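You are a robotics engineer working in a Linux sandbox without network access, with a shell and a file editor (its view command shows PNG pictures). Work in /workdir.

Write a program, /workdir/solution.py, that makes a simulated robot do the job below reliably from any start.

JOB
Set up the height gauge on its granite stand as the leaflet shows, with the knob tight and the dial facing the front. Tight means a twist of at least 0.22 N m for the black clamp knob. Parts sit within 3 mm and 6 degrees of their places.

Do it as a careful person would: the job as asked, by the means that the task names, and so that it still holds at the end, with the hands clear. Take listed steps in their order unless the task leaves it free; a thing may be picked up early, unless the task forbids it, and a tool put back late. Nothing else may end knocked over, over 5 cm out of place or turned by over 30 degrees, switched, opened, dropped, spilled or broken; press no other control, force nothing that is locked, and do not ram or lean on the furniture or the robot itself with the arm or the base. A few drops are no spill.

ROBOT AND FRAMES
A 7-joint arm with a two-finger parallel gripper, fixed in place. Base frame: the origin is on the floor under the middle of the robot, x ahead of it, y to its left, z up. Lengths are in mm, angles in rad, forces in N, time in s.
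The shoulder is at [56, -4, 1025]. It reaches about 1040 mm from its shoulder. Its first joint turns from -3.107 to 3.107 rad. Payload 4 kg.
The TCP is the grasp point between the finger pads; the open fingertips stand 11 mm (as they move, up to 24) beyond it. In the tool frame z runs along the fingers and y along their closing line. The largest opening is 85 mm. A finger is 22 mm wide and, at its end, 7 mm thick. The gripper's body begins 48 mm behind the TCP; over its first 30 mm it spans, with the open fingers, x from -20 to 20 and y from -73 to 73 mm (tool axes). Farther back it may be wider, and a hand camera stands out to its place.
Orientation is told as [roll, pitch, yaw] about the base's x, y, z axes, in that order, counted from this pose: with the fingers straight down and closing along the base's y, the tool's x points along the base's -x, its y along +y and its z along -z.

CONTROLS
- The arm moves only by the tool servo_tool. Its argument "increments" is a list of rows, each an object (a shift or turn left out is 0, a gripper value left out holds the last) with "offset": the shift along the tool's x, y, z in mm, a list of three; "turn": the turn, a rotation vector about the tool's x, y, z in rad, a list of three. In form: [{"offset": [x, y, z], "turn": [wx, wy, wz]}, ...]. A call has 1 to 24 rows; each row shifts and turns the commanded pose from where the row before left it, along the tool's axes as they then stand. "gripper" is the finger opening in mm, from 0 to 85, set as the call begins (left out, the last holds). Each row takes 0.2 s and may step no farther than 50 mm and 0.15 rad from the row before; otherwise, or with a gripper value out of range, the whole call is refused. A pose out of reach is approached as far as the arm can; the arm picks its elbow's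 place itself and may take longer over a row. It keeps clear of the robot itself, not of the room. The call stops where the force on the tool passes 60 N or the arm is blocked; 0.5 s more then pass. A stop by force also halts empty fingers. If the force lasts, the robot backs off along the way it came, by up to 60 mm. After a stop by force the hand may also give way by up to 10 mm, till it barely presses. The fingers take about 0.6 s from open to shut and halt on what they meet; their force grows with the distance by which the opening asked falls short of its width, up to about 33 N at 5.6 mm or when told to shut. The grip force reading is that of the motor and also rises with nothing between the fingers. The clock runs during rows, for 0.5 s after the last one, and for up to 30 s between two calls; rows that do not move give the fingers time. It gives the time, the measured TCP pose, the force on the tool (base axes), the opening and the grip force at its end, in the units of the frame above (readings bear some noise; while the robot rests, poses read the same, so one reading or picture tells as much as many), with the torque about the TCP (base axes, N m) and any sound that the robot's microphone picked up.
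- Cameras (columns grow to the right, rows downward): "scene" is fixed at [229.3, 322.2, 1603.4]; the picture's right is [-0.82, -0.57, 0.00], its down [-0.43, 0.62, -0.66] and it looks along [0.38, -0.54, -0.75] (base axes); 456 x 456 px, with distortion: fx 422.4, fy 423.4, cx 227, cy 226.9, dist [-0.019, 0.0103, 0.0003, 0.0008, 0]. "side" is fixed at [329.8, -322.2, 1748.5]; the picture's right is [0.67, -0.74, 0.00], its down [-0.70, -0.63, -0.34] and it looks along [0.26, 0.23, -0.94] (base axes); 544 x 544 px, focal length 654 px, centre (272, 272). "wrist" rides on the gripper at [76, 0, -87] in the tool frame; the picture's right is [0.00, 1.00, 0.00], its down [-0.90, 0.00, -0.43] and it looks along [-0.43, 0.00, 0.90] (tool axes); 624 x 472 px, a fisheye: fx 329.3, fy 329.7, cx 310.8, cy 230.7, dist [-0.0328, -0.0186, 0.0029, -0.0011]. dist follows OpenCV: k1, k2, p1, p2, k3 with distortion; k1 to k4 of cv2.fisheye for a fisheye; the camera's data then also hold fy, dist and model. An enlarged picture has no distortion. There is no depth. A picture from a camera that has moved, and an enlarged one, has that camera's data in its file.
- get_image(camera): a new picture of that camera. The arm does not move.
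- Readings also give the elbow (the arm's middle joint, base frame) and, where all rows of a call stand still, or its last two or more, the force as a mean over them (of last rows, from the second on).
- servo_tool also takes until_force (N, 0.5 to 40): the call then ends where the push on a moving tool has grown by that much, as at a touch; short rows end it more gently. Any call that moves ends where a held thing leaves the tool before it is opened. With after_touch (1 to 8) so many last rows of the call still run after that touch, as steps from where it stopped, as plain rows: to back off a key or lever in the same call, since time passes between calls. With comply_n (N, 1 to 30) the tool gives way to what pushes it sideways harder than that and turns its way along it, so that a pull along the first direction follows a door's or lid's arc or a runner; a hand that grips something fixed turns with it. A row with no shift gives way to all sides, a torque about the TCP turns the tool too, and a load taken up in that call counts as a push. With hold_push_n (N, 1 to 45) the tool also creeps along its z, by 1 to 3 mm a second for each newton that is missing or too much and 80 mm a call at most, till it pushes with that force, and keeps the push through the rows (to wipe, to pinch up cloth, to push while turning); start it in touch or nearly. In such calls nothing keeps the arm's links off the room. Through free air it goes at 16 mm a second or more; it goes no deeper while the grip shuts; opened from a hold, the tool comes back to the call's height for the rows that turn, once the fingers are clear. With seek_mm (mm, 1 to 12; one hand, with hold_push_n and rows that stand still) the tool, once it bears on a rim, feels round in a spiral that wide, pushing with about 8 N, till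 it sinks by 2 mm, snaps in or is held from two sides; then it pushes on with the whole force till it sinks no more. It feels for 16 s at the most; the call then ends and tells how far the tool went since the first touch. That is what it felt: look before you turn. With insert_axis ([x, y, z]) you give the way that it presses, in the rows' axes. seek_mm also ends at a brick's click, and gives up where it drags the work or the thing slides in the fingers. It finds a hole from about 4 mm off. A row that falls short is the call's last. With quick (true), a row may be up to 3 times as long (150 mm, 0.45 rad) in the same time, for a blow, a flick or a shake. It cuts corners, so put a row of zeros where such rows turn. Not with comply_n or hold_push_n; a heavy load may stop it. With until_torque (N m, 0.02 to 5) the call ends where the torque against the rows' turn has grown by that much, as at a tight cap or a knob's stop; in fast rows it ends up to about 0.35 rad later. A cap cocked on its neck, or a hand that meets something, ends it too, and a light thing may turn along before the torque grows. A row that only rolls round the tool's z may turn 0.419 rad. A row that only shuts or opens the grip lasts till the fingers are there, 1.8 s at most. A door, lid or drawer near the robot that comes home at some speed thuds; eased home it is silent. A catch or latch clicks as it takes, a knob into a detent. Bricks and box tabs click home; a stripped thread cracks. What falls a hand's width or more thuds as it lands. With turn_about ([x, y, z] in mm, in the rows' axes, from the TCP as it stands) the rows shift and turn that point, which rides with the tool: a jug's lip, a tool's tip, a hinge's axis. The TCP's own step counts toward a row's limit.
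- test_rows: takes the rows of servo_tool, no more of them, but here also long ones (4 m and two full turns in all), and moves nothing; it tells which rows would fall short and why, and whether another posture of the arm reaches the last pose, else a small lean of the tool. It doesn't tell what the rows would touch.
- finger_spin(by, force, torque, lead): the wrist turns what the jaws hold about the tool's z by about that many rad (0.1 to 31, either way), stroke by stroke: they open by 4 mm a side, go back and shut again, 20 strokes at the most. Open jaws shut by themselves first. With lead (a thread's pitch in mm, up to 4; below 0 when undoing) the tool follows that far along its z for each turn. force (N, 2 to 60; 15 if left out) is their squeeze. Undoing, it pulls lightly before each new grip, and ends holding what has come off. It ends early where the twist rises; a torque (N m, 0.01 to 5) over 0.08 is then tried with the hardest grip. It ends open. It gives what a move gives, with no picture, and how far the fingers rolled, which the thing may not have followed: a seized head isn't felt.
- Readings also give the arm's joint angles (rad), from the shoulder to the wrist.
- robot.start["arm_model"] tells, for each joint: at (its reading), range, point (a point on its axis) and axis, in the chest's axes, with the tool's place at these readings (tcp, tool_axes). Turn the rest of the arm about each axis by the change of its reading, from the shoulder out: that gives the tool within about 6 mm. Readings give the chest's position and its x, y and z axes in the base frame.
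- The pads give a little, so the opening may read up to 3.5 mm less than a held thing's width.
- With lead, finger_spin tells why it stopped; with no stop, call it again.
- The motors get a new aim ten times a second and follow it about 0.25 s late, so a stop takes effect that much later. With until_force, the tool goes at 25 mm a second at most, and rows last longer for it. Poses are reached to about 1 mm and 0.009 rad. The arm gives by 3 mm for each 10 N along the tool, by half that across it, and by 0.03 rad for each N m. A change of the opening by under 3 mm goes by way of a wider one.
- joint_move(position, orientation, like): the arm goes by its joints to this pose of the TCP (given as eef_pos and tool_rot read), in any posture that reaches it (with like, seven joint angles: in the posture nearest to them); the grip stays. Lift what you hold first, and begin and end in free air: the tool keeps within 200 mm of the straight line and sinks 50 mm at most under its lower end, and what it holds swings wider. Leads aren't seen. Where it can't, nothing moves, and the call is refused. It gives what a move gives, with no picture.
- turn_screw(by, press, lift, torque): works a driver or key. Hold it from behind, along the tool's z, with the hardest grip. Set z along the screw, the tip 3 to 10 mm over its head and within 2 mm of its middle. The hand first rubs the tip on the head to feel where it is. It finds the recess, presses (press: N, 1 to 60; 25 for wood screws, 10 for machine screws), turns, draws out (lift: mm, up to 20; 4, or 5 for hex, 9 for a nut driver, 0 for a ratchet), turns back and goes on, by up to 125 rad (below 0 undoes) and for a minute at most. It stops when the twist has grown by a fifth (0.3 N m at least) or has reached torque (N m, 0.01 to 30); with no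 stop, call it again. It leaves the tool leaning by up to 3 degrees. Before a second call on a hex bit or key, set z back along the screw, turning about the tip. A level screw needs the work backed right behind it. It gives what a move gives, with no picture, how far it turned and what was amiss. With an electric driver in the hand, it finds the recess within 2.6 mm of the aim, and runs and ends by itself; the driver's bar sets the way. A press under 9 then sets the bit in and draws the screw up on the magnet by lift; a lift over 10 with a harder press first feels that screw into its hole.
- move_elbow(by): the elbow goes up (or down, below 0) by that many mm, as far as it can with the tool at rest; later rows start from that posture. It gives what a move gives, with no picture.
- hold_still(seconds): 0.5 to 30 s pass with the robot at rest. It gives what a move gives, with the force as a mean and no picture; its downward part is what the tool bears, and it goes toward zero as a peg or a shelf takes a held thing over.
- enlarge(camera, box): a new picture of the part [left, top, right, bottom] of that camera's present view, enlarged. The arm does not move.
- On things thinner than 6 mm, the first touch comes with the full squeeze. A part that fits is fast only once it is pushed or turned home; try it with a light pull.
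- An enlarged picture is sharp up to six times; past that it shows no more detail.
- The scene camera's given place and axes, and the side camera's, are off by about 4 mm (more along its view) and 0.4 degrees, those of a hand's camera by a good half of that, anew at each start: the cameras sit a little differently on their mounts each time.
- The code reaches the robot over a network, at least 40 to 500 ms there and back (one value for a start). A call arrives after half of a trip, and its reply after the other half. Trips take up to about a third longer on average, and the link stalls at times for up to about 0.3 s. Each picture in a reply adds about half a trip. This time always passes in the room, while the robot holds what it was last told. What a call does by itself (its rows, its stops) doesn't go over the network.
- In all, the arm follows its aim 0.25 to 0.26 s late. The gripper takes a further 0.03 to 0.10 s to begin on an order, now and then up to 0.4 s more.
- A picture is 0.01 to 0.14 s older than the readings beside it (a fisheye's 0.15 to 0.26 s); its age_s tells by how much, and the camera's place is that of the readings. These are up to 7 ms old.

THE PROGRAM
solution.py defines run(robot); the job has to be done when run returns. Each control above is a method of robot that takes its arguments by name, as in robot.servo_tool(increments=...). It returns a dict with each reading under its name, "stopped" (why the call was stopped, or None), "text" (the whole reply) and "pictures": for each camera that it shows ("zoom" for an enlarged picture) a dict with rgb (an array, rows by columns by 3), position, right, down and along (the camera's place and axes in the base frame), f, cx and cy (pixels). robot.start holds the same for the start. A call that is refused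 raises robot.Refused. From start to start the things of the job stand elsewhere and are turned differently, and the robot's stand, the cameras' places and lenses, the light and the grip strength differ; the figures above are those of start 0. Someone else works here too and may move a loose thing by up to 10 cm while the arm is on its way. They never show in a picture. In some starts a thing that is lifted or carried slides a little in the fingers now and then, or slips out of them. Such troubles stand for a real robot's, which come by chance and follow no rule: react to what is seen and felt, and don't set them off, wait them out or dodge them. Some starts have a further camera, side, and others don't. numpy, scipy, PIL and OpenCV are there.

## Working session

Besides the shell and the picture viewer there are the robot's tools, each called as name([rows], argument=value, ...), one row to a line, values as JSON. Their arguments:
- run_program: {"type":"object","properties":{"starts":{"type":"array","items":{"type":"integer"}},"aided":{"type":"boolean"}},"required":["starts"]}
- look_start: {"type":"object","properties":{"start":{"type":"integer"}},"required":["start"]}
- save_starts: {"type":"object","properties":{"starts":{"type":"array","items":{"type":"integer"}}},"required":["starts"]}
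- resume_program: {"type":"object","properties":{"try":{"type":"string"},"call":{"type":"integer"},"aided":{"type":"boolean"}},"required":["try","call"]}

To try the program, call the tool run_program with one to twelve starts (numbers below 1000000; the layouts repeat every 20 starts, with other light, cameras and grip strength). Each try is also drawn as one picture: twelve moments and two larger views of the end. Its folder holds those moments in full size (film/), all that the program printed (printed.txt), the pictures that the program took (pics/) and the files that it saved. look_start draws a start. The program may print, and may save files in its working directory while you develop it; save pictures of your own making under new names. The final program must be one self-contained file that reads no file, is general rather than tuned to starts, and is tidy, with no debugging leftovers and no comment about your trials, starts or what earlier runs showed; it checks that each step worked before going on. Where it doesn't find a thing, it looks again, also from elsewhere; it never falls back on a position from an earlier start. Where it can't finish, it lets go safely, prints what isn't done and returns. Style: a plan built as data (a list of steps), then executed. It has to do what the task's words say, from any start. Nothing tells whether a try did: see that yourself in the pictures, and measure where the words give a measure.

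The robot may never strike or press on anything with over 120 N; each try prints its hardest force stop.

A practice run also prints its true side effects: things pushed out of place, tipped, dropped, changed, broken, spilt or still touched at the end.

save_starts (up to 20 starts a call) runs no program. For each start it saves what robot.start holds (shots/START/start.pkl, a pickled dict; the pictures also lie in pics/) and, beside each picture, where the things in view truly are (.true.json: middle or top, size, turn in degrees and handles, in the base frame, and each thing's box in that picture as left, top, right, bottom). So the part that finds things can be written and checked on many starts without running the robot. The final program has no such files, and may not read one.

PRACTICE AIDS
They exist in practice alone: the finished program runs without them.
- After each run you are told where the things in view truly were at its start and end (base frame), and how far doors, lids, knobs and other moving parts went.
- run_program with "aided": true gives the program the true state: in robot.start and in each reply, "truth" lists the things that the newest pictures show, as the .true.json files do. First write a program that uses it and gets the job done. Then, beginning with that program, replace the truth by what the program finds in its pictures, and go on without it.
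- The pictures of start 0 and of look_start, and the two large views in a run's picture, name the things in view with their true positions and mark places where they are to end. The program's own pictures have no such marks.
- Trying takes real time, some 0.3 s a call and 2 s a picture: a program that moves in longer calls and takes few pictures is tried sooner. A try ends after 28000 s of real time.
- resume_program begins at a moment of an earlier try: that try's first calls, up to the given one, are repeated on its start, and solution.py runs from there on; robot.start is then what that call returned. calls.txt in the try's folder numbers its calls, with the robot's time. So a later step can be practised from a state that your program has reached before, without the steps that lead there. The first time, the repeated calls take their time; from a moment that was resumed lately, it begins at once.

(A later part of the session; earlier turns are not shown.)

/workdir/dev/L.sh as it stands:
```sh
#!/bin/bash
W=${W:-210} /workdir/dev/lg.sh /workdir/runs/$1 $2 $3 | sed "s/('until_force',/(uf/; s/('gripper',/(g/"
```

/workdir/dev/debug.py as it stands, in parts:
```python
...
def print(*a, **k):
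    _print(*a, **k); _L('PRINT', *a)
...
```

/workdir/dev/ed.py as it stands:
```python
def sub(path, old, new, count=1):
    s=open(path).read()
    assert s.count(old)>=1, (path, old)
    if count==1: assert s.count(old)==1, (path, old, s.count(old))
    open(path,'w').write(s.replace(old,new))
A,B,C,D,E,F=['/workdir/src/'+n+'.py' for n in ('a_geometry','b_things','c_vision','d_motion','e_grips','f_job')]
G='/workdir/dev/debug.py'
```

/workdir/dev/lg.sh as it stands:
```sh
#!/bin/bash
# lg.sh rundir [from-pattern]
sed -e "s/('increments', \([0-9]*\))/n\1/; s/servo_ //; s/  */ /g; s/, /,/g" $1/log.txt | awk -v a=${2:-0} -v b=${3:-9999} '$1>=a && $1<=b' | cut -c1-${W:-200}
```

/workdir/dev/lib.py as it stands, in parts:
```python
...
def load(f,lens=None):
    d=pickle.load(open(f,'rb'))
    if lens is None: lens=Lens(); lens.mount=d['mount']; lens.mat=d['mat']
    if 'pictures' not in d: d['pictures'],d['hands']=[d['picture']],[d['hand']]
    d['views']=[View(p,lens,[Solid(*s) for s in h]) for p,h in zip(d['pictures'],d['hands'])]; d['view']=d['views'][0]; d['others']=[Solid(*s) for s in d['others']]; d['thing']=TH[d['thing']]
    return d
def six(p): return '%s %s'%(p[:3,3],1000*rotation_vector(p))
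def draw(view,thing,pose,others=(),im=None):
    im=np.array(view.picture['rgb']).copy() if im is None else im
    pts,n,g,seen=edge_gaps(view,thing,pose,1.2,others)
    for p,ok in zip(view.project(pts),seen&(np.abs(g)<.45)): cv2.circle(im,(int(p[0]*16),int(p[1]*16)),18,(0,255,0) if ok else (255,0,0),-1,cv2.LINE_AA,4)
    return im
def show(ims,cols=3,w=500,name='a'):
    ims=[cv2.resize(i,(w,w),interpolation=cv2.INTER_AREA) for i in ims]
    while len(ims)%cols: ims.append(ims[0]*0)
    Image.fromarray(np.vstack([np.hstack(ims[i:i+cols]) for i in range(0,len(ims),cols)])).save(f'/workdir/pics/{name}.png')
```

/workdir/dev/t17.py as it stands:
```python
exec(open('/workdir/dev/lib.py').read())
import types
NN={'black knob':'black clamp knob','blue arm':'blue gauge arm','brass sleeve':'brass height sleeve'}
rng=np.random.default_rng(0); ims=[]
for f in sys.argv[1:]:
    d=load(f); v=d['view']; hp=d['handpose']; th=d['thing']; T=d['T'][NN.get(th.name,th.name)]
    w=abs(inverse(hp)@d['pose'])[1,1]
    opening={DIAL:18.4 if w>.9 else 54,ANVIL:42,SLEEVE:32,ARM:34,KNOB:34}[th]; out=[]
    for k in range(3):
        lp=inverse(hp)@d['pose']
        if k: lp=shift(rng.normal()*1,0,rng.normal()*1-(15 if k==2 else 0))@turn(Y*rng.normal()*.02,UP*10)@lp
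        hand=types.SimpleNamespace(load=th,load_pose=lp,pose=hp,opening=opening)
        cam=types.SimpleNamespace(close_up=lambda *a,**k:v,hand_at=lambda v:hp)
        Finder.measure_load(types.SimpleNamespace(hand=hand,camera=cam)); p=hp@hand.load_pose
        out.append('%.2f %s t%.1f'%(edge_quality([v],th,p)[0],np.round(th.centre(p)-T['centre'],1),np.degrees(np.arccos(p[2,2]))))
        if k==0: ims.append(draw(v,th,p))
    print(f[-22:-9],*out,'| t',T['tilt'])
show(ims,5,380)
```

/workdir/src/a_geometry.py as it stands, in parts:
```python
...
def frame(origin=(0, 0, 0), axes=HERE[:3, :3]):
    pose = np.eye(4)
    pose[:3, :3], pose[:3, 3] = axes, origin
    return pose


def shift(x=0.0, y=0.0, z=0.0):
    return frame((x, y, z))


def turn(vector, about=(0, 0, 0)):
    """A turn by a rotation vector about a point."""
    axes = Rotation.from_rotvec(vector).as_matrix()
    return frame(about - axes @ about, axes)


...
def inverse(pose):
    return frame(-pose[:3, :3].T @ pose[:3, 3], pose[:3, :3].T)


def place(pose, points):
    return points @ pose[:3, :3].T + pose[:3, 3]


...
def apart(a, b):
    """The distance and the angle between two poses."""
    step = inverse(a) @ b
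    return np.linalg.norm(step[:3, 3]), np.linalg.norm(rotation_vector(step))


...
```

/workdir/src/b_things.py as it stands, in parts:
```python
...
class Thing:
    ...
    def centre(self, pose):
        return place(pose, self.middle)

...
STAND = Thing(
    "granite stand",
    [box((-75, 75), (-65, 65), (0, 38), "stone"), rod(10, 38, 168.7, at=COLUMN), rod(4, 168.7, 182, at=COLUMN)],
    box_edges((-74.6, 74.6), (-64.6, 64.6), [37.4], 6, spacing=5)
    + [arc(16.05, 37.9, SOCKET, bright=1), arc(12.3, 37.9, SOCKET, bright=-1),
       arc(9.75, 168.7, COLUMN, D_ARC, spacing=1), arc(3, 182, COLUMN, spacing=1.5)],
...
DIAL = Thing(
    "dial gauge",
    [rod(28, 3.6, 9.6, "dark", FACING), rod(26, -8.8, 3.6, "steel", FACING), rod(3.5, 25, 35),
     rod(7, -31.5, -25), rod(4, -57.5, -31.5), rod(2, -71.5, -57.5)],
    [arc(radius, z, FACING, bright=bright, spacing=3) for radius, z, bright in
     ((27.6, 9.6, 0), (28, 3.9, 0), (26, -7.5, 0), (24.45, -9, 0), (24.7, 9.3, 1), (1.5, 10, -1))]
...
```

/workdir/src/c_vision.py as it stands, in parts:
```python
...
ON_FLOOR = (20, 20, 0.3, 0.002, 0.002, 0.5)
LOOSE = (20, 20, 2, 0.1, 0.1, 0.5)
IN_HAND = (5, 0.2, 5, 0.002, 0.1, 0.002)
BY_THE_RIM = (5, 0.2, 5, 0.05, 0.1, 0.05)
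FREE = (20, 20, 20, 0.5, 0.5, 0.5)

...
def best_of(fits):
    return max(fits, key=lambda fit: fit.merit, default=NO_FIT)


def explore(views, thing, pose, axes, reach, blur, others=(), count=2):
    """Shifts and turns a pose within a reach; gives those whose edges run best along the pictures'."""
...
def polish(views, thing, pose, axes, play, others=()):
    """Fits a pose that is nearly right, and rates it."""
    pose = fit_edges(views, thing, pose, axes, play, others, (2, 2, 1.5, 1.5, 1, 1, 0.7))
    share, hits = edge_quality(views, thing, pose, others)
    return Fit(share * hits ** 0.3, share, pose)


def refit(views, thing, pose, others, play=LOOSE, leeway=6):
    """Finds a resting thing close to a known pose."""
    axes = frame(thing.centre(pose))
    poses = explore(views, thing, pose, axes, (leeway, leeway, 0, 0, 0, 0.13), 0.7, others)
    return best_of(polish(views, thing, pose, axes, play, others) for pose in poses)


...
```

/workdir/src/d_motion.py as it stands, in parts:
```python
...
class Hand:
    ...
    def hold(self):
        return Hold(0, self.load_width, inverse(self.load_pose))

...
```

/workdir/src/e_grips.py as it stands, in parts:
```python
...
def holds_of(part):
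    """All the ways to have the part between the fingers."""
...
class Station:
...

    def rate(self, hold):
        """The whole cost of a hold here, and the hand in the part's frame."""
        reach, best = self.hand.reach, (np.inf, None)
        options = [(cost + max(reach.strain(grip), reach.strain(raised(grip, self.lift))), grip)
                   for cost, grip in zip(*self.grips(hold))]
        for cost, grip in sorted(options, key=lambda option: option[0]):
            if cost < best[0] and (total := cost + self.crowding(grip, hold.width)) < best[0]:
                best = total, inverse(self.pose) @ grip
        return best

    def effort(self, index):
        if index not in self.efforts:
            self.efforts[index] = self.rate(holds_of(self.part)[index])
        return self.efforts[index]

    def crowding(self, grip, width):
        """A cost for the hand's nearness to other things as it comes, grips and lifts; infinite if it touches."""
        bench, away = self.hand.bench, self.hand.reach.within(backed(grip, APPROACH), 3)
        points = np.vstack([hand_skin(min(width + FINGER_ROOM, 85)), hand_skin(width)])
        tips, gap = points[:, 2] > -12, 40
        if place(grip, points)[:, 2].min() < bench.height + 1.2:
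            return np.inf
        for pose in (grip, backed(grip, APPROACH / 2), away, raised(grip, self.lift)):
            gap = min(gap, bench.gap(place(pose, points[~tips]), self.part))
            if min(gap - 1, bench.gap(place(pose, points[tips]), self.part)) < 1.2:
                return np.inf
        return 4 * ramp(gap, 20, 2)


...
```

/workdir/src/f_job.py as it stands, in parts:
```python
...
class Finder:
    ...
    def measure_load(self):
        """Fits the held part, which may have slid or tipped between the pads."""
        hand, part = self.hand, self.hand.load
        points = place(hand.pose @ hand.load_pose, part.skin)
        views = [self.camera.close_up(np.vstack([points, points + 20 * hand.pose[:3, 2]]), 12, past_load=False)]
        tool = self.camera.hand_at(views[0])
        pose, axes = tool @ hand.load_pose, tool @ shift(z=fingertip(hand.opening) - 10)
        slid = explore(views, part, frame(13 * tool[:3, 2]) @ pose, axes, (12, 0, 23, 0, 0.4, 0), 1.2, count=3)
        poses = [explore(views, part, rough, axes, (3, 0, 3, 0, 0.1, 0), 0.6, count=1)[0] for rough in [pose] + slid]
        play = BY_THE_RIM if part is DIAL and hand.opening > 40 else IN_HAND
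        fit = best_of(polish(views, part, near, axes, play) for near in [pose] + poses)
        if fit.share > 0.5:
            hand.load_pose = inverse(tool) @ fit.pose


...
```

View /workdir/pics/a.png

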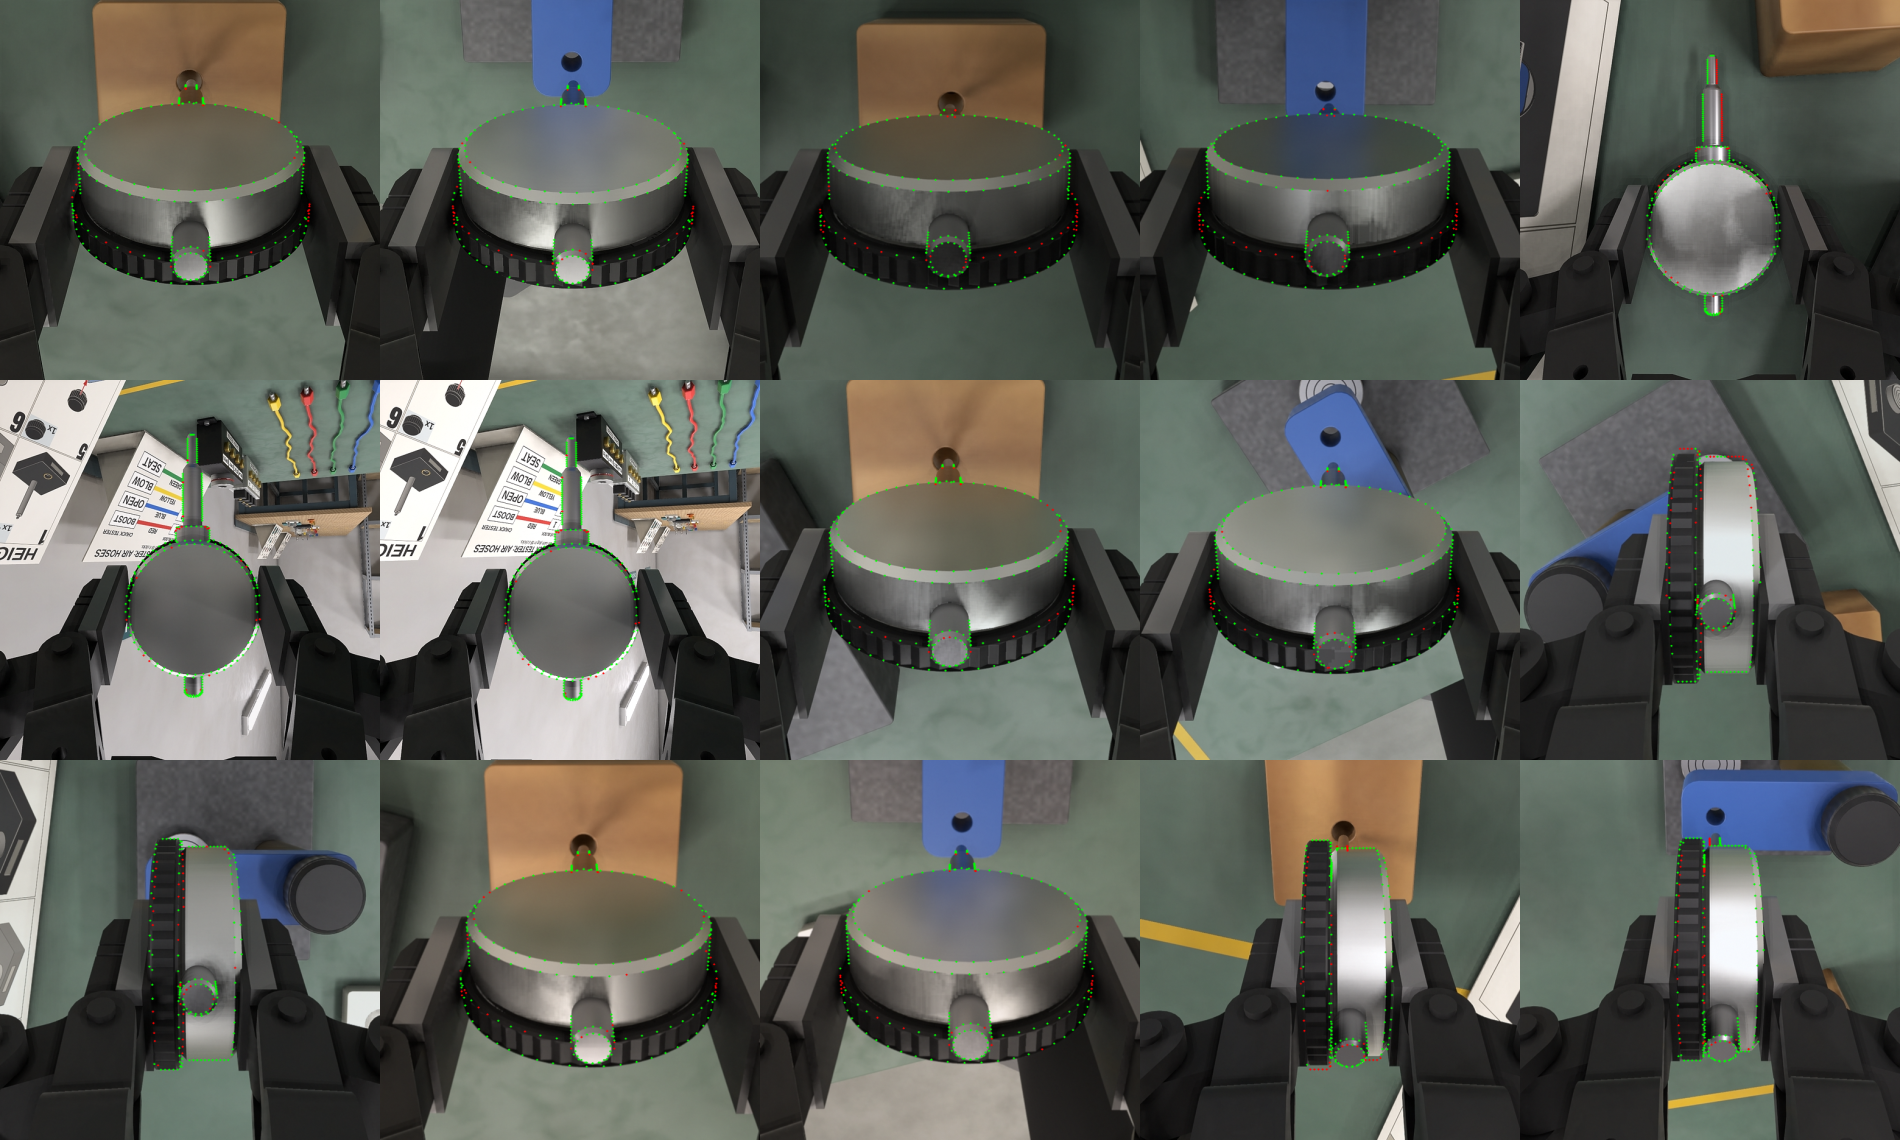

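```bash
cd /workdir; cp src/b_things.py /tmp/b0.py; E="runs/019_start78/*gauge_load.pkl runs/019_start73/f24*gauge_load.pkl"
try() { cp /tmp/b0.py src/b_things.py; python - "$@" <<'EOF'
import sys
exec(open('/workdir/dev/ed.py').read())
a=sys.argv[1:]
for o,n in zip(a[::2],a[1::2]): sub(B,o,n)
EOF
echo "-- $*"; python dev/t17.py $E; }
try "(28, 3.9, 0)," "(28, 3.9, 0), (26, 2.3, 0),"
try "(28, 3.9, 0)," "(28, 3.9, 0), (26, 2.3, 0)," "arc(2.8, 35), arc(3.5, 34.2)," "arc(2.8, 35),"
try "(28, 3.9, 0)," "(27.6, 3.6, 0), (26, 2.3, 0)," "arc(2.8, 35), arc(3.5, 34.2)," "arc(2.7, 35), arc(3.45, 34.2)," 
cp /tmp/b0.py src/b_things.py
```

```text
-- (28, 3.9, 0), (28, 3.9, 0), (26, 2.3, 0),
78/f247_gauge 0.82 [-0.4  0.1  2. ] t2.1 0.82 [-0.4  0.1  2. ] t2.2 0.82 [-0.4  0.1  1.7] t1.8 | t 0
78/f251_gauge 0.77 [-0.7  0.3  1.5] t2.3 0.78 [-0.7  0.3  1.5] t2.4 0.71 [-1.5 -2.9  3.2] t9.9 | t 3
73/f241_gauge 0.76 [-0.3 -0.7 -0.3] t0.1 0.78 [-0.1 -0.2 -0.2] t1.5 0.77 [-0.3 -0.7 -0.3] t0.1 | t 0
73/f248_gauge 0.79 [-0.1 -0.7 -0.6] t0.9 0.79 [-0.1 -0.7 -0.6] t0.9 0.79 [-0.1 -0.7 -0.6] t0.9 | t 1
-- (28, 3.9, 0), (28, 3.9, 0), (26, 2.3, 0), arc(2.8, 35), arc(3.5, 34.2), arc(2.8, 35),
78/f247_gauge 0.82 [-0.4  0.1  1.9] t2.0 0.83 [-0.4  0.1  1.9] t2.0 0.82 [-0.4  0.1  2. ] t2.2 | t 0
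78/f251_gauge 0.85 [-0.9  0.2  4.3] t1.3 0.75 [-0.7  0.2  1.7] t1.9 0.81 [-0.9  0.2  4.2] t1.1 | t 3
73/f241_gauge 0.77 [-0.3 -0.7 -0.3] t0.1 0.77 [-0.3 -0.7 -0.2] t0.1 0.77 [-0.3 -0.7 -0.3] t0.1 | t 0
73/f248_gauge 0.76 [-0.1 -0.7 -0.6] t1.1 0.77 [-0.1 -0.7 -0.6] t1.1 0.76 [-0.1 -0.7 -0.6] t1.1 | t 1
-- (28, 3.9, 0), (27.6, 3.6, 0), (26, 2.3, 0), arc(2.8, 35), arc(3.5, 34.2), arc(2.7, 35), arc(3.45, 34.2),
78/f247_gauge 0.83 [-0.4  0.1  2.4] t2.6 0.82 [-0.4  0.1  2.5] t2.6 0.81 [-0.4  0.1  2.2] t2.3 | t 0
78/f251_gauge 0.75 [-0.7  0.3  2.7] t1.0 0.75 [-0.7  0.4  2.4] t1.5 0.75 [-0.7  0.3  2.6] t1.1 | t 3
73/f241_gauge 0.77 [-0.3 -0.7 -0.2] t0.2 0.76 [-0.1 -0.2 -0.2] t1.4 0.77 [-0.3 -0.7 -0.2] t0.2 | t 0
73/f248_gauge 0.76 [-0.1 -0.8 -0.5] t0.9 0.75 [-0.1 -0.8 -0.6] t0.9 0.76 [-0.1 -0.8 -0.5] t0.9 | t 1
```

```bash
cd /workdir; python - <<'EOF'
exec(open('/workdir/dev/ed.py').read())
sub(B,"(28, 3.9, 0),","(28, 3.9, 0), (26, 2.3, 0),")
EOF
cat > dev/t18.py <<'EOF'
exec(open('/workdir/dev/lib.py').read())
d=load('/workdir/runs/019_start78/f247_gauge_load.pkl'); v=d['view']; hp=d['handpose']
lp=inverse(hp)@d['pose']; mid=place(lp,DIAL.middle)
prior=hp@frame([0.17,0,3.12])@turn(np.radians([0,3.18,0]),mid)@lp
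axes=hp@shift(z=12); ims=[]
for play in (IN_HAND,(5,1,5,.01,.1,.01),(1,.2,1,.002,.01,.002),(.5,.2,.5,.002,.005,.002)):
    fit=polish([v],DIAL,prior,axes,play); print(play,'%.2f %.2f'%(fit.share,fit.merit),six(inverse(prior)@fit.pose)); ims.append(draw(v,DIAL,fit.pose)[100:,100:624])
show(ims[::3],2,900)
EOF
python dev/t18.py
```

```text
(5, 0.2, 5, 0.002, 0.1, 0.002) 0.82 3.99 [-0.5   0.08  2.5 ] [ -1.04 -34.51  -0.35]
(5, 1, 5, 0.01, 0.1, 0.01) 0.84 4.11 [0.24 0.11 0.82] [-6.68 -1.26 -2.79]
(1, 0.2, 1, 0.002, 0.01, 0.002) 0.79 3.86 [0.28 0.14 0.72] [-1.64  1.21 -0.15]
(0.5, 0.2, 0.5, 0.002, 0.005, 0.002) 0.80 3.94 [0.36 0.17 0.6 ] [-1.39  0.86  0.07]
```

View /workdir/pics/a.png

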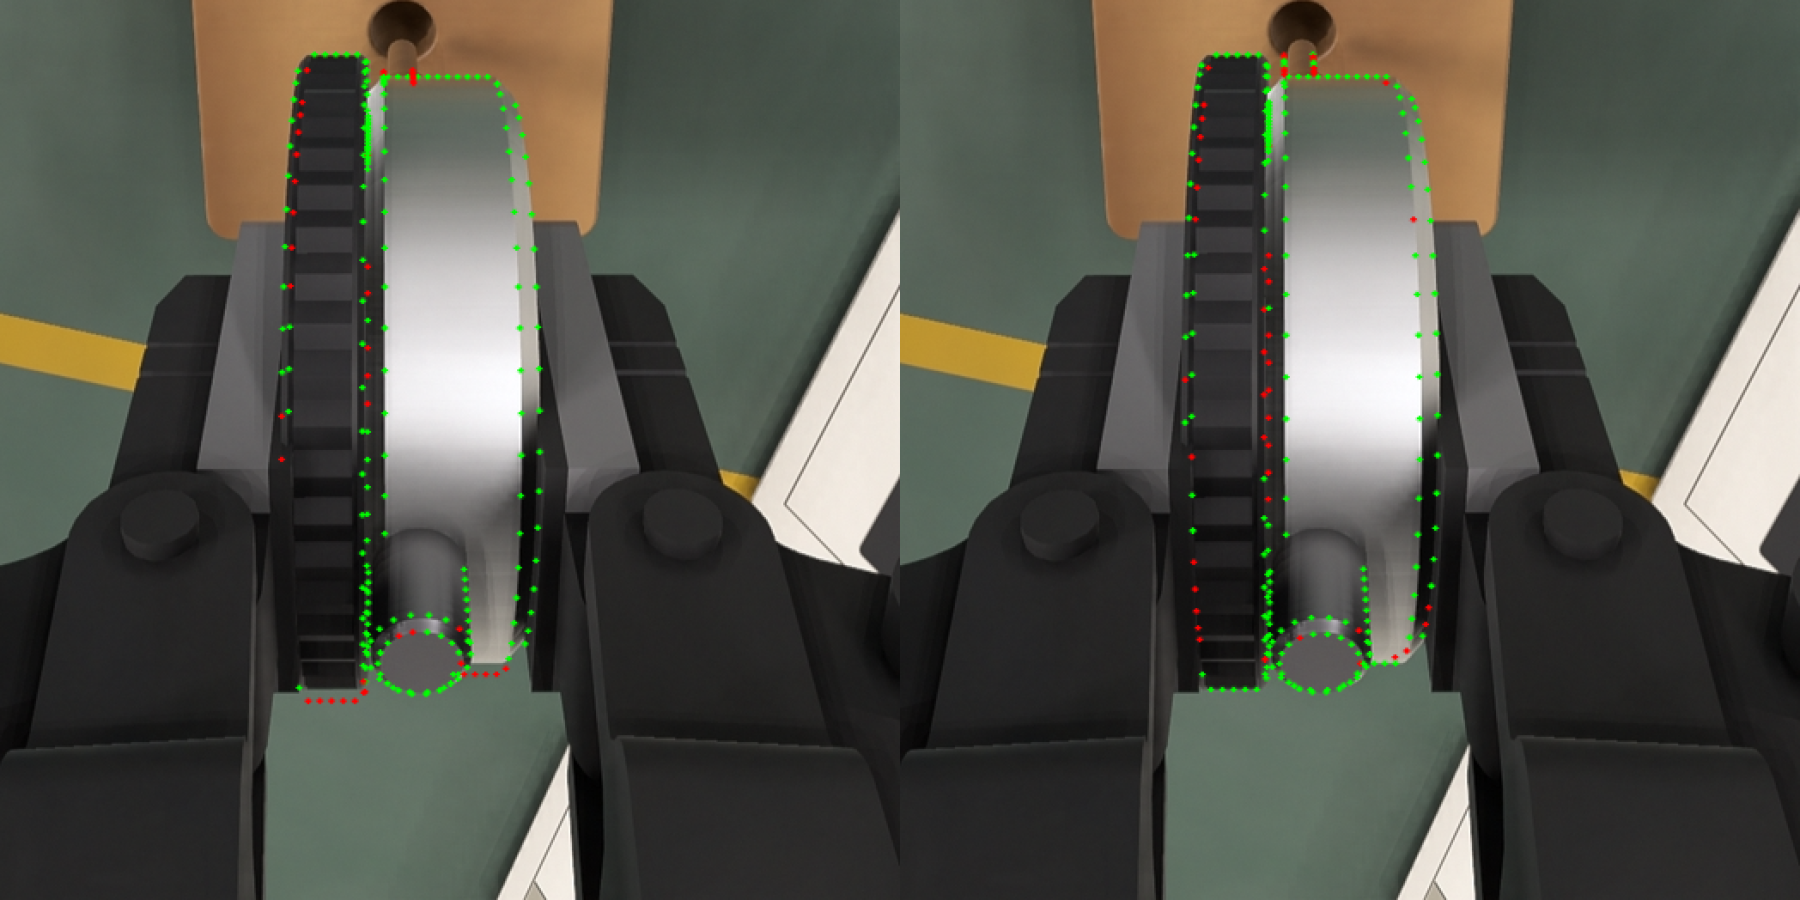

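```bash
cd /workdir; python - <<'EOF'
exec(open('/workdir/dev/ed.py').read())
sub(C,'''IN_HAND = (5, 0.2, 5, 0.002, 0.1, 0.002)
BY_THE_RIM = (5, 0.2, 5, 0.05, 0.1, 0.05)
''','''IN_HAND = (5, 0.5, 5, 0.015, 0.1, 0.015)
UNMOVED = (0.5, 0.5, 0.5, 0.005, 0.005, 0.005)
''')
sub(F,'''        play = BY_THE_RIM if part is DIAL and hand.opening > 40 else IN_HAND
        fit = best_of(polish(views, part, near, axes, play) for near in [pose] + poses)
''','''        kept = polish(views, part, pose, axes, UNMOVED)
        fit = best_of(polish(views, part, near, axes, IN_HAND) for near in [pose] + poses)
        fit = fit if fit.merit > 1.05 * kept.merit else kept
''')
sub(E,'''    def rate(self, hold):
        """The whole cost of a hold here, and the hand in the part's frame."""''','''    def rate(self, hold, margin=0.0):
        """The whole cost of a hold here, and the hand in the part's frame."""''')
sub(E,"self.crowding(grip, hold.width))","self.crowding(grip, hold.width, margin))")
sub(E,"self.rate(holds_of(self.part)[index])","self.rate(holds_of(self.part)[index], margin=1.2)")
sub(E,'''    def crowding(self, grip, width):
        """A cost for the hand's nearness to other things as it comes, grips and lifts; infinite if it touches."""''','''    def crowding(self, grip, width, margin):
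        """A cost for the hand's nearness to other things as it comes, grips and lifts; infinite within the margin."""''')
sub(E,"< bench.height + 1.2:","< bench.height + margin:")
sub(E,"self.part)) < 1.2:","self.part)) < margin:")
EOF
python dev/t17.py runs/019*/*gauge_load.pkl; python dev/t17.py runs/019_start7[48]/*{anvil,sleeve,arm,knob}_load.pkl | cut -c1-120
```

```text
64/f200_gauge 0.89 [-0.4 -0.7 -0.2] t0.2 0.90 [-0.4 -0.7 -0.3] t0.4 0.88 [-0.4 -0.7 -0.1] t0.2 | t 0
64/f204_gauge 0.86 [-0.2 -0.9 -0. ] t0.4 0.83 [-0.3 -0.9  0.1] t0.3 0.86 [-0.2 -0.9  0. ] t0.4 | t 0
70/f208_gauge 0.79 [-0.7  0.3 -0.3] t0.4 0.79 [-0.7  0.2 -0.1] t0.3 0.79 [-0.7  0.2 -0.1] t0.3 | t 0
70/f213_gauge 0.83 [0.4 0.7 0.3] t0.3 0.82 [0.4 0.8 0.1] t0.3 0.82 [0.3 0.7 0.5] t0.3 | t 0
72/f213_gauge 0.76 [-0.2  1.3  0.1] t89.7 0.75 [-0.2  1.3 -0.1] t88.9 0.76 [-0.2  1.3  0. ] t89.6 | t 90
72/f218_gauge 0.89 [-0.4 -0.5 -0.1] t1.7 0.89 [-0.4 -0.6 -0.1] t1.9 0.89 [-0.4 -0.6 -0.1] t1.9 | t 1
72/f227_gauge 0.88 [-0.4  0.5 -0.2] t1.4 0.87 [-0.5  0.3 -0.2] t0.6 0.89 [-0.4  0.5 -0.2] t1.5 | t 1
73/f209_gauge 0.89 [-0.5  0.4  0.1] t0.0 0.89 [-0.4  0.4  0.1] t0.1 0.88 [-0.5  0.4  0.2] t0.1 | t 0
73/f213_gauge 0.88 [-0.6 -0.6 -0.4] t0.1 0.87 [-0.5 -0.6 -0.2] t0.2 0.87 [-0.5 -0.6 -0.2] t0.2 | t 0
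73/f241_gauge 0.77 [-0.2 -0.4 -0.3] t0.8 0.78 [-0.4 -0.6 -0.3] t0.2 0.76 [-0.5 -0.5 -0.1] t0.3 | t 0
73/f248_gauge 0.80 [-0.1 -0.7 -0.6] t0.9 0.80 [ 0.  -0.7 -0.6] t0.9 0.55 [-0.2  5.9  1.4] t8.7 | t 1
74/f323_gauge 0.85 [-0.5 -0.2  0.2] t0.1 0.86 [-0.4 -0.2 -0. ] t0.4 0.86 [-0.5 -0.2  0.4] t0.2 | t 0
74/f327_gauge 0.89 [0.3 0.  0.8] t0.5 0.89 [0.3 0.  0.9] t0.5 0.89 [0.3 0.  0.9] t0.5 | t 0
78/f247_gauge 0.84 [-0.5 -0.   2.5] t3.0 0.84 [-0.4 -0.1  0.3] t0.7 0.84 [-0.4 -0.1 -0. ] t0.7 | t 0
78/f251_gauge 0.80 [-1.   0.2  2.7] t0.6 0.81 [-0.4  0.3  1.3] t2.6 0.77 [-0.8  0.3  2.3] t1.3 | t 3
74/f087_anvil 0.91 [ 0.2 -0.1 -0. ] t0.0 0.91 [ 0.4 -0.1  0.1] t0.5 0.91 [ 0.2 -0.1 -0. ] t0.1 | t 0
74/f094_anvil 0.92 [0.2 0.3 0.7] t0.1 0.93 [0.3 0.1 0.6] t0.6 0.93 [0.2 0.2 0.7] t0.2 | t 0
74/f119_anvil 0.86 [-0.  -0.2  0.4] t0.2 0.89 [-0.3  0.4 -0.4] t1.2 0.86 [-0.  -0.2  0.4] t0.1 | t 0
74/f125_anvil 0.94 [0.7 0.  0.1] t0.4 0.95 [ 0.7 -0.  -0. ] t0.4 0.94 [0.7 0.  0.1] t0.5 | t 1
78/f048_anvil 0.88 [ 0.2 -0.2 -0.4] t0.1 0.88 [ 0.1 -0.2 -0.5] t0.4 0.88 [ 0.1 -0.2 -0.5] t0.1 | t 0
78/f055_anvil 0.91 [-0.2  0.2  0. ] t0.2 0.92 [-0.1  0.1 -0.1] t0.3 0.92 [-0.2  0.2  0. ] t0.2 | t 0
4/f153_sleeve 0.86 [-0.6 -0.2 -0.3] t0.6 0.88 [-0.6 -0.2 -0.6] t0.8 0.86 [-0.6 -0.2 -0.4] t0.6 | t 0
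4/f201_sleeve 0.94 [ 0.2 -0.3  0.4] t90.2 0.94 [ 0.3 -0.3  0.4] t90.2 0.94 [ 0.2 -0.3  0.4] t90.2 | t 90
4/f206_sleeve 0.89 [-0.1  0.6 -0. ] t0.3 0.87 [-0.1  0.5  0. ] t0.2 0.89 [-0.1  0.5 -0.1] t0.3 | t 0
8/f086_sleeve 0.98 [-0.8  0.2 -0.6] t0.4 0.98 [-1.   0.2 -0.9] t0.6 0.98 [-0.9  0.2 -0.6] t0.4 | t 0
8/f092_sleeve 0.94 [-0.2  0.2 -0.5] t0.3 0.94 [-0.2  0.2 -0.5] t0.3 0.94 [-0.2  0.2 -0.5] t0.3 | t 1
8/f111_sleeve 0.93 [-0.5  0.7 -1. ] t0.5 0.93 [-0.5  0.7 -1.2] t0.6 0.93 [-0.5  0.7 -1. ] t0.5 | t 0
8/f114_sleeve 0.95 [ 0.  -0.1 -0.9] t0.2 0.95 [ 0.  -0.1 -0.9] t0.2 0.95 [ 0.  -0.1 -0.9] t0.2 | t 0
8/f131_sleeve 0.93 [-0.8  0.2 -0.9] t0.6 0.94 [-1.   0.4 -1.4] t0.7 0.94 [-0.8  0.3 -1. ] t0.6 | t 0
8/f136_sleeve 0.97 [-0.1 -0.  -0.9] t0.1 0.98 [-0.4 -0.1 -1.3] t0.1 0.97 [-0.1 -0.  -0.9] t0.1 | t 0
rt74/f239_arm 1.00 [0.5 0.5 0.8] t0.1 1.00 [0.2 0.2 0.2] t0.5 1.00 [0.5 0.6 0.8] t0.0 | t 0
rt74/f243_arm 0.96 [-0.2  0.   0.9] t2.9 0.96 [-0.1  0.   0.9] t2.9 0.96 [-0.1  0.   0.9] t2.9 | t 3
rt78/f164_arm 0.99 [-0.   0.3 -0.2] t0.5 0.99 [-0.   0.3  0.1] t0.3 0.99 [-0.   0.2 -0.4] t0.1 | t 0
rt78/f169_arm 0.96 [ 0.6  0.2 -0.7] t0.4 0.94 [ 0.5  0.2 -1.2] t0.2 0.97 [ 0.5  0.2 -0.4] t0.0 | t 0
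t74/f271_knob 0.90 [-0.  -0.   0.7] t0.3 0.90 [-0.1  0.   0.6] t0.3 0.90 [-0.2  0.   0.5] t0.4 | t 0
t74/f276_knob 0.89 [-0.2  0.5  0.6] t0.2 0.90 [-0.2  0.5  0.4] t0.3 0.89 [-0.2  0.5  0.5] t0.3 | t 0
t78/f194_knob 0.96 [-0.   0.5 -0.8] t0.2 0.92 [-0.2  0.5 -0.8] t0.3 0.95 [-0.   0.5 -0.8] t0.2 | t 0
t78/f199_knob 0.87 [-0.4  0.1 -0.9] t0.6 0.85 [-0.6  0.1 -1.4] t0.5 0.88 [-0.4  0.1 -1. ] t0.6 | t 1
```

```bash
cd /workdir; python - <<'EOF'
exec(open('/workdir/dev/ed.py').read())
sub(F,'''        slid = explore(views, part, frame(13 * tool[:3, 2]) @ pose, axes, (12, 0, 23, 0, 0.4, 0), 1.2, count=3)
''','''        slid = [rough for tip in (0.05, 0.4) for rough in
                explore(views, part, frame(13 * tool[:3, 2]) @ pose, axes, (12, 0, 23, 0, tip, 0), 1.2)]
''')
EOF
python dev/t17.py runs/019_start73/f24*gauge_load.pkl; W=150 dev/L.sh 019_start74 44 135 | grep -v " \. \|settled" | grep -v ">> \(hover\|lift\|pick\|grip\|plan\|release\)"; W=150 dev/L.sh 019_start74 324 343 | grep -v ">> "
```

```text
73/f241_gauge 0.79 [-0.4 -0.6 -0.3] t0.2 0.77 [-0.1 -0.2 -0.2] t1.6 0.79 [-0.4 -0.6 -0.3] t0.2 | t 0
73/f248_gauge 0.80 [-0.1 -0.7 -0.6] t0.9 0.80 [ 0.  -0.7 -0.6] t0.9 0.79 [ 0.  -0.7 -0.6] t0.9 | t 1
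 47 110.5 fit round anvil 0.94 n 226 [522.11 2.61 752.45] yaw -15.6 tilt 0.0 | true [522.0,2.0,752.0] 158.0 0
 51 119.1 !! grip Trouble('the fingers missed the round anvil')
 51 119.1 PRINT put the anvil into the socket: the fingers missed the round anvil
 51 119.1 >> recover
 54 125.5 >> fit round anvil
 54 125.5 >> find round anvil
 57 129.9 FIT FAILED round anvil 0.00 n 0 [522.11 2.61 752.45] yaw -15.6 tilt 0.0 | true [512.0,-77.0,752.0] 159.0 0
 57 129.9 >> examine round anvil
 64 143.8 recognise round anvil 2 share 0.03 merit 0.04 [563.82 29.1 796.42] yaw -70.8 tilt 103.9 | true [512.0,-77.0,752.0] 159.0 0 cpu 1.6
 64 143.8 >> search round anvil
 65 149.1 >> has_dropped_in round anvil
 69 157.9 >> examine round anvil
 76 174.2 recognise round anvil 2 share 0.92 merit 6.02 [512.23 -76.45 751.97] yaw 7.0 tilt 0.3 | true [512.0,-77.0,752.0] 159.0 0 cpu 1.8
 76 174.2 << plan_move cost 1.04 w 42 pick [512.24 -76.34 774.47 -0. 0. 2.98] [462.34 0.01 0.61 -0. ] to 0.0 [684.9 6.61 780.32] yaw -108.0 tilt 0.1 c
 81 187.8 fit round anvil 0.95 n 228 [512.53 -76.69 752.31] yaw 80.9 tilt 0.0 | true [512.0,-77.0,752.0] 159.0 0
 87 197.3 load 0.95 n 228 change [-0.42 0.37 0.76] [-0.01 0.59 -0. ] [512.26 -76.06 760.01] yaw 80.7 tilt 0.1 | true [512.0,-76.0,760.0] 159.0 0
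 87 197.3 >> insert round anvil 0.0
 94 219.6 load 0.97 n 230 change [-0.04 0.02 0.03] [-0.01 0.04 0. ] [685.15 8.26 827.76] yaw -107.8 tilt 0.1 | true [685.0,8.0,827.0] -74.0 0
 95 219.6 fit granite stand 0.90 n 121 [713.86 -2.75 831.47] yaw -107.6 tilt 0.1 | true [714.0,-3.0,831.0] -108.0 0
 95 219.6 >> lower round anvil 18
 99 229.2 << lower True cpu 0.0
103 234.2 fit granite stand 0.61 n 50 [710.25 -1.72 831.54] yaw -107.4 tilt 0.1 | true [714.0,-3.0,831.0] -108.0 0
103 234.2 >> find round anvil
109 253.5 fit round anvil 0.94 n 227 [684.44 6.7 780.15] yaw -107.4 tilt 0.2 | true [685.0,6.0,780.0] -74.0 0
109 253.5 << plan_move cost 1.84 w 42 pick [683.39 8.85 805. -0.11 -0.06 2.02] [613.95 0.14 0.98 -1.28] to 0.0 [681.62 7.31 780.55] yaw -107.4 tilt 0.
113 261.3 fit round anvil 0.97 n 229 [684.59 6.84 780.22] yaw -79.5 tilt 0.6 | true [685.0,6.0,780.0] -74.0 0
119 271.6 load 0.89 n 211 change [ 0.62 0.37 -0.76] [0. 0.88 0. ] [685.99 6.79 798.41] yaw -79.6 tilt 0.2 | true [686.0,7.0,798.0] -74.0 0
119 271.6 >> insert round anvil 0.0
125 288.1 load 0.97 n 230 change [-0.04 0.01 0.09] [0.01 0.06 0. ] [681.75 8.02 829.13] yaw -107.4 tilt 0.3 | true [681.0,8.0,829.0] 18.0 1
126 288.1 fit granite stand 0.87 n 119 [713.85 -3.13 831.49] yaw -107.9 tilt 0.1 | true [714.0,-3.0,831.0] -108.0 0
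126 288.1 >> lower round anvil 18
131 298.7 << lower True cpu 0.0
135 303.7 fit granite stand 0.82 n 95 [713.53 -3.63 831.46] yaw -107.5 tilt 0.0 | true [714.0,-3.0,831.0] -108.0 0
135 303.7 >> find round anvil
324 915.8 . n9 p [744.6,-170.0,945.8] F [-0.3,-1.0,-1.2] T [-0.01,0.03,-0.03] w 55.7 
325 920.3 . n18 p [677.6,9.1,1028.3] F [0.2,0.7,-1.6] T [0.03,0.0,0.02] w 55.7 
327 921.7 load 0.87 n 192 change [ 0.01 0.03 -0.02] [ 0.07 -0.03 -0.15] [685.07 7.11 999.47] yaw -107.2 tilt 0.5 | true [685.0,7.0,999.0] -107.0 0
328 921.7 fit granite stand 0.92 n 73 [713.51 -3.22 831.31] yaw -107.9 tilt 0.2 | true [714.0,-3.0,831.0] -108.0 0
329 921.7 fit blue arm 1.00 n 97 [717.97 -4.19 898.2 ] yaw -108.3 tilt 0.2 | true [718.0,-4.0,898.0] -108.0 0
330 925.1 . n1 p [678.0,10.3,1027.7] F [-0.1,-0.9,-1.0] T [0.02,0.01,0.01] w 55.7 
330 925.1 settled in 1 from [-0.78 -0.02 -0.1 ] to [-0.4 1.12 -0.4 ] [0.09 0.21 0.21] aim off [-0.22 -0.52 0.49]
331 927.8 . n9 (uf6) p [676.6,8.8,994.7] F [0.1,0.5,-1.8] T [0.0,0.01,-0.02] w 55.7 
332 928.9 . n1 p [678.3,9.3,994.9] F [0.4,-0.5,-0.8] T [0.01,0.05,0.0] w 55.7 
332 928.9 settled in 1 from [-1.8 -0.38 0.1 ] to [-0.1 0.12 0.3 ] [0.09 0.21 0.21] aim off [ 0.59 0.71 -0.27]
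333 931.4 . n8 (uf10) p [678.8,9.7,986.0] F [-0.3,0.4,-1.5] T [0.02,-0.02,0.04] w 55.7 
334 933.3 . n11 (uf8) p [679.1,9.1,978.0] F [0.1,-0.8,-1.0] T [-0.07,0.07,-0.02] w 55.7 STOP
335 952.6 . n2 ('hold_push_n',10) ('seek_mm',4) ('insert_axis',[-0.13062563953108344,0.00495713816426175,0.9914193709416392]) p [676.7,9.6,952.0] F [-
335 952.6 TEXT {'the tool went since the first touch': [-1.6,0.6,-0.5]} 
335 952.6 << lower True cpu 0.0
336 955.1 . n3 (g73.7) p [676.7,9.6,952.1] F [0.2,0.7,-0.4] T [-0.02,-0.02,-0.01] w 73.9 
337 957.0 . n5 p [670.7,14.5,1000.2] F [0.0,0.1,0.1] T [-0.02,-0.03,0.0] w 73.9 
339 958.4 fit granite stand 0.90 n 60 [713.42 -3.3 831.17] yaw -108.0 tilt 0.2 | true [714.0,-3.0,831.0] -108.0 0
340 964.4 . n21 p [609.2,10.5,1037.3] F [0.4,-0.3,0.4] T [0.02,0.0,-0.04] w 73.9 
342 965.8 fit dial gauge 0.79 n 189 [687.07 6.24 922.43] yaw -105.9 tilt 1.6 | true [685.0,7.0,923.0] -106.0 0
343 971.2 . n19 p [440.9,-1.1,1119.9] F [0.0,0.4,-0.3] T [0.0,0.0,-0.02] w 73.9 
343 971.2 PRINT The height gauge is set up.
343 971.2 TRUE anvil [0,0,0] t0 sleev [-1,-1,0] t0 arm [0,0,0] t0 y0 knob [0,0,0] t0 gauge [-1,0,0] t0 y2
343 971.2 END round anvil [0. 0. 0.] [0. 0. 0.]
343 971.2 END brass sleeve [0. 0. 0.] [0. 0. 0.]
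343 971.2 END blue arm [-0.35 0.43 -0.1 ] [ 0. -0.01 -0.48]
343 971.2 END black knob [0. 0. 0.] [0. 0. 0.]
343 971.2 END dial gauge [-0.07 1.58 -0.93] [1.65 0.21 2.01]
343 971.2 cpu 56.799976251
```

```bash
cd /workdir; cat > dev/t19.py <<'EOF'
exec(open('/workdir/dev/lib.py').read())
d=load('/workdir/runs/019_start74/f103_stand_fit.pkl'); prior=load('/workdir/runs/019_start74/f095_stand_fit.pkl')['pose']; v=d['view']
ims=[draw(v,STAND,d['pose'],d['others'])]
f=polish([v],STAND,prior,frame(STAND.centre(prior)),ON_FLOOR,d['others']); print(f.share,f.merit,six(inverse(prior)@f.pose)); ims.append(draw(v,STAND,f.pose,d['others']))
f=refit([v],STAND,prior,d['others'],ON_FLOOR); print(f.share,f.merit,six(inverse(prior)@f.pose))
show(ims,2,700)
EOF
python dev/t19.py; grep -ah "fit granite" runs/019*/log.txt | awk '{print $6}' | sort | head -12 | tr '\n' ' '
```

```text
0.7804878048780488 2.7178163927293633 [ 0.22 -0.26  0.08] [ 0.19  0.1  -2.08]
0.6097560975609756 1.971728678589504 [ 0.12 -3.75  0.06] [ 0.02 -0.17  3.5 ]
0.61 0.67 0.74 0.76 0.81 0.82 0.82 0.82 0.83 0.84 0.84 0.84 
```

View /workdir/pics/a.png

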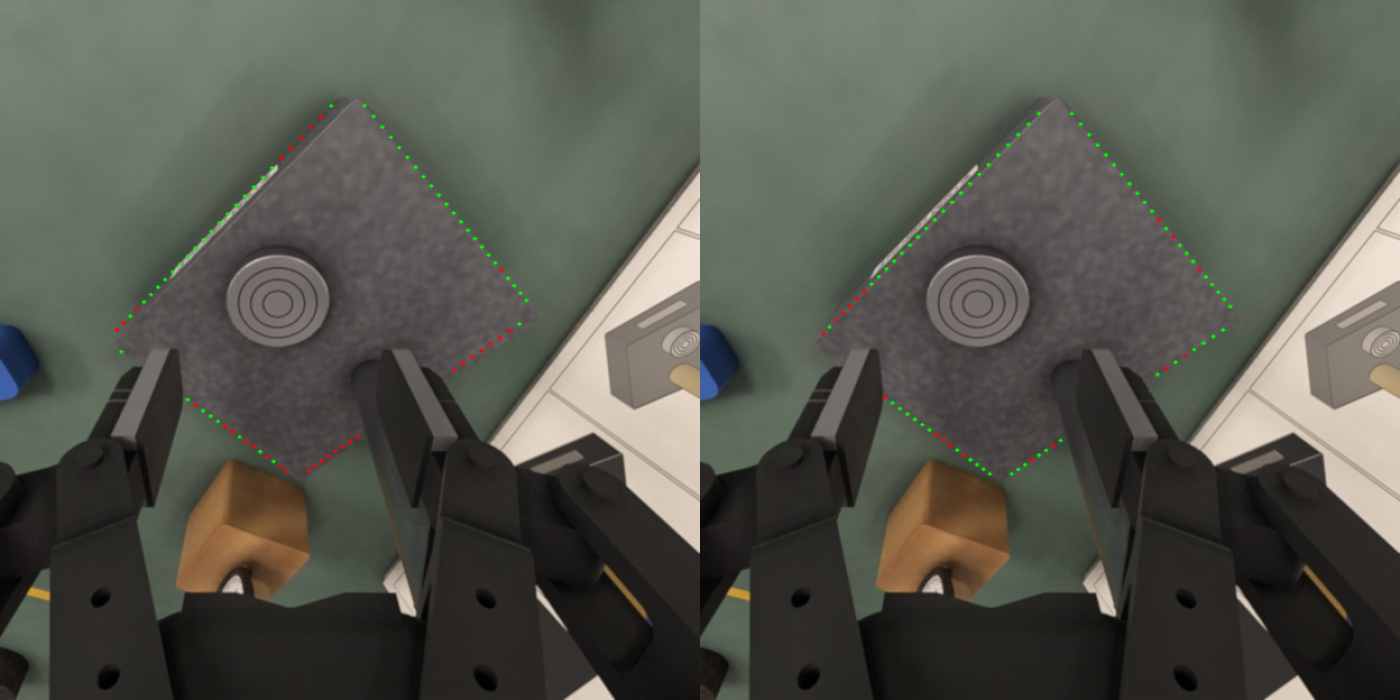

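```bash
cd /workdir; python - <<'EOF'
exec(open('/workdir/dev/ed.py').read())
sub(C,"return best_of(polish(views, thing, pose, axes, play, others) for pose in poses)","return best_of(polish(views, thing, near, axes, play, others) for near in [pose] + poses)")
EOF
cat > dev/t20.py <<'EOF'
exec(open('/workdir/dev/lib.py').read())
import collections
def boost(v,k,b):
    s=cv2.GaussianBlur(v.rgb,(0,0),1.0); g=s.mean(2,keepdims=True)
    c=cv2.GaussianBlur(s-g,(0,0),b) if b else s-g
    v.smooth=g+k*c; v.__dict__.pop('edge_field',None)
R=collections.defaultdict(list); K=((1,0),(2,0),(3,0),(3,1),(4.5,1))
for f in sorted(glob.glob('/workdir/runs/019*/*_fit.pkl')):
    d=load(f); v=d['view']; th=d['thing']; row=[]
    for k in K:
        boost(v,*k); fit=polish([v],th,d['pose'],frame(th.centre(d['pose'])),ON_FLOOR if th is STAND else LOOSE,d['others'])
        off=polish([v],th,shift(5,-5)@d['pose'],frame(th.centre(d['pose'])),ON_FLOOR,d['others'])
        row.append((fit.share,apart(fit.pose,d['pose'])[0],off.share if apart(off.pose,fit.pose)[0]>2 else np.nan))
    if row[0][0]>.4: R[th.name].append(row)
for n,r in R.items():
    r=np.array(r); print(n,len(r),'mean',r[...,0].mean(0),'p10',np.percentile(r[...,0],10,axis=0),'move',r[...,1].mean(0),'wrong',np.nanmean(r[...,2],0))
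EOF
python dev/t20.py
```

```text
granite stand 100 mean [0.92 0.95 0.95 0.95 0.95] p10 [0.85 0.88 0.89 0.89 0.9 ] move [0.06 0.08 0.11 0.08 0.13] wrong [0.23 0.24 0.25 0.25 0.25]
round anvil 20 mean [0.9  0.9  0.9  0.9  0.91] p10 [0.88 0.88 0.88 0.88 0.88] move [0.11 0.11 0.12 0.12 0.12] wrong [0.3  0.31 0.31 0.31 0.31]
brass sleeve 23 mean [0.94 0.94 0.95 0.94 0.94] p10 [0.9 0.9 0.9 0.9 0.9] move [0.59 0.63 0.63 0.69 0.73] wrong [0.28 0.28 0.28 0.28 0.3 ]
blue arm 31 mean [0.98 0.99 0.99 0.99 0.99] p10 [0.94 0.98 0.97 0.96 0.96] move [0.63 0.52 0.46 0.5  0.46] wrong [0.19 0.2  0.2  0.2  0.21]
black knob 30 mean [0.94 0.95 0.94 0.95 0.94] p10 [0.91 0.92 0.9  0.9  0.89] move [0.31 0.31 0.31 0.31 0.31] wrong [0.28 0.28 0.28 0.28 0.28]
dial gauge 19 mean [0.82 0.82 0.83 0.83 0.83] p10 [0.77 0.77 0.77 0.77 0.77] move [0.69 0.69 0.7  0.69 0.72] wrong [0.27 0.26 0.26 0.27 0.26]
```

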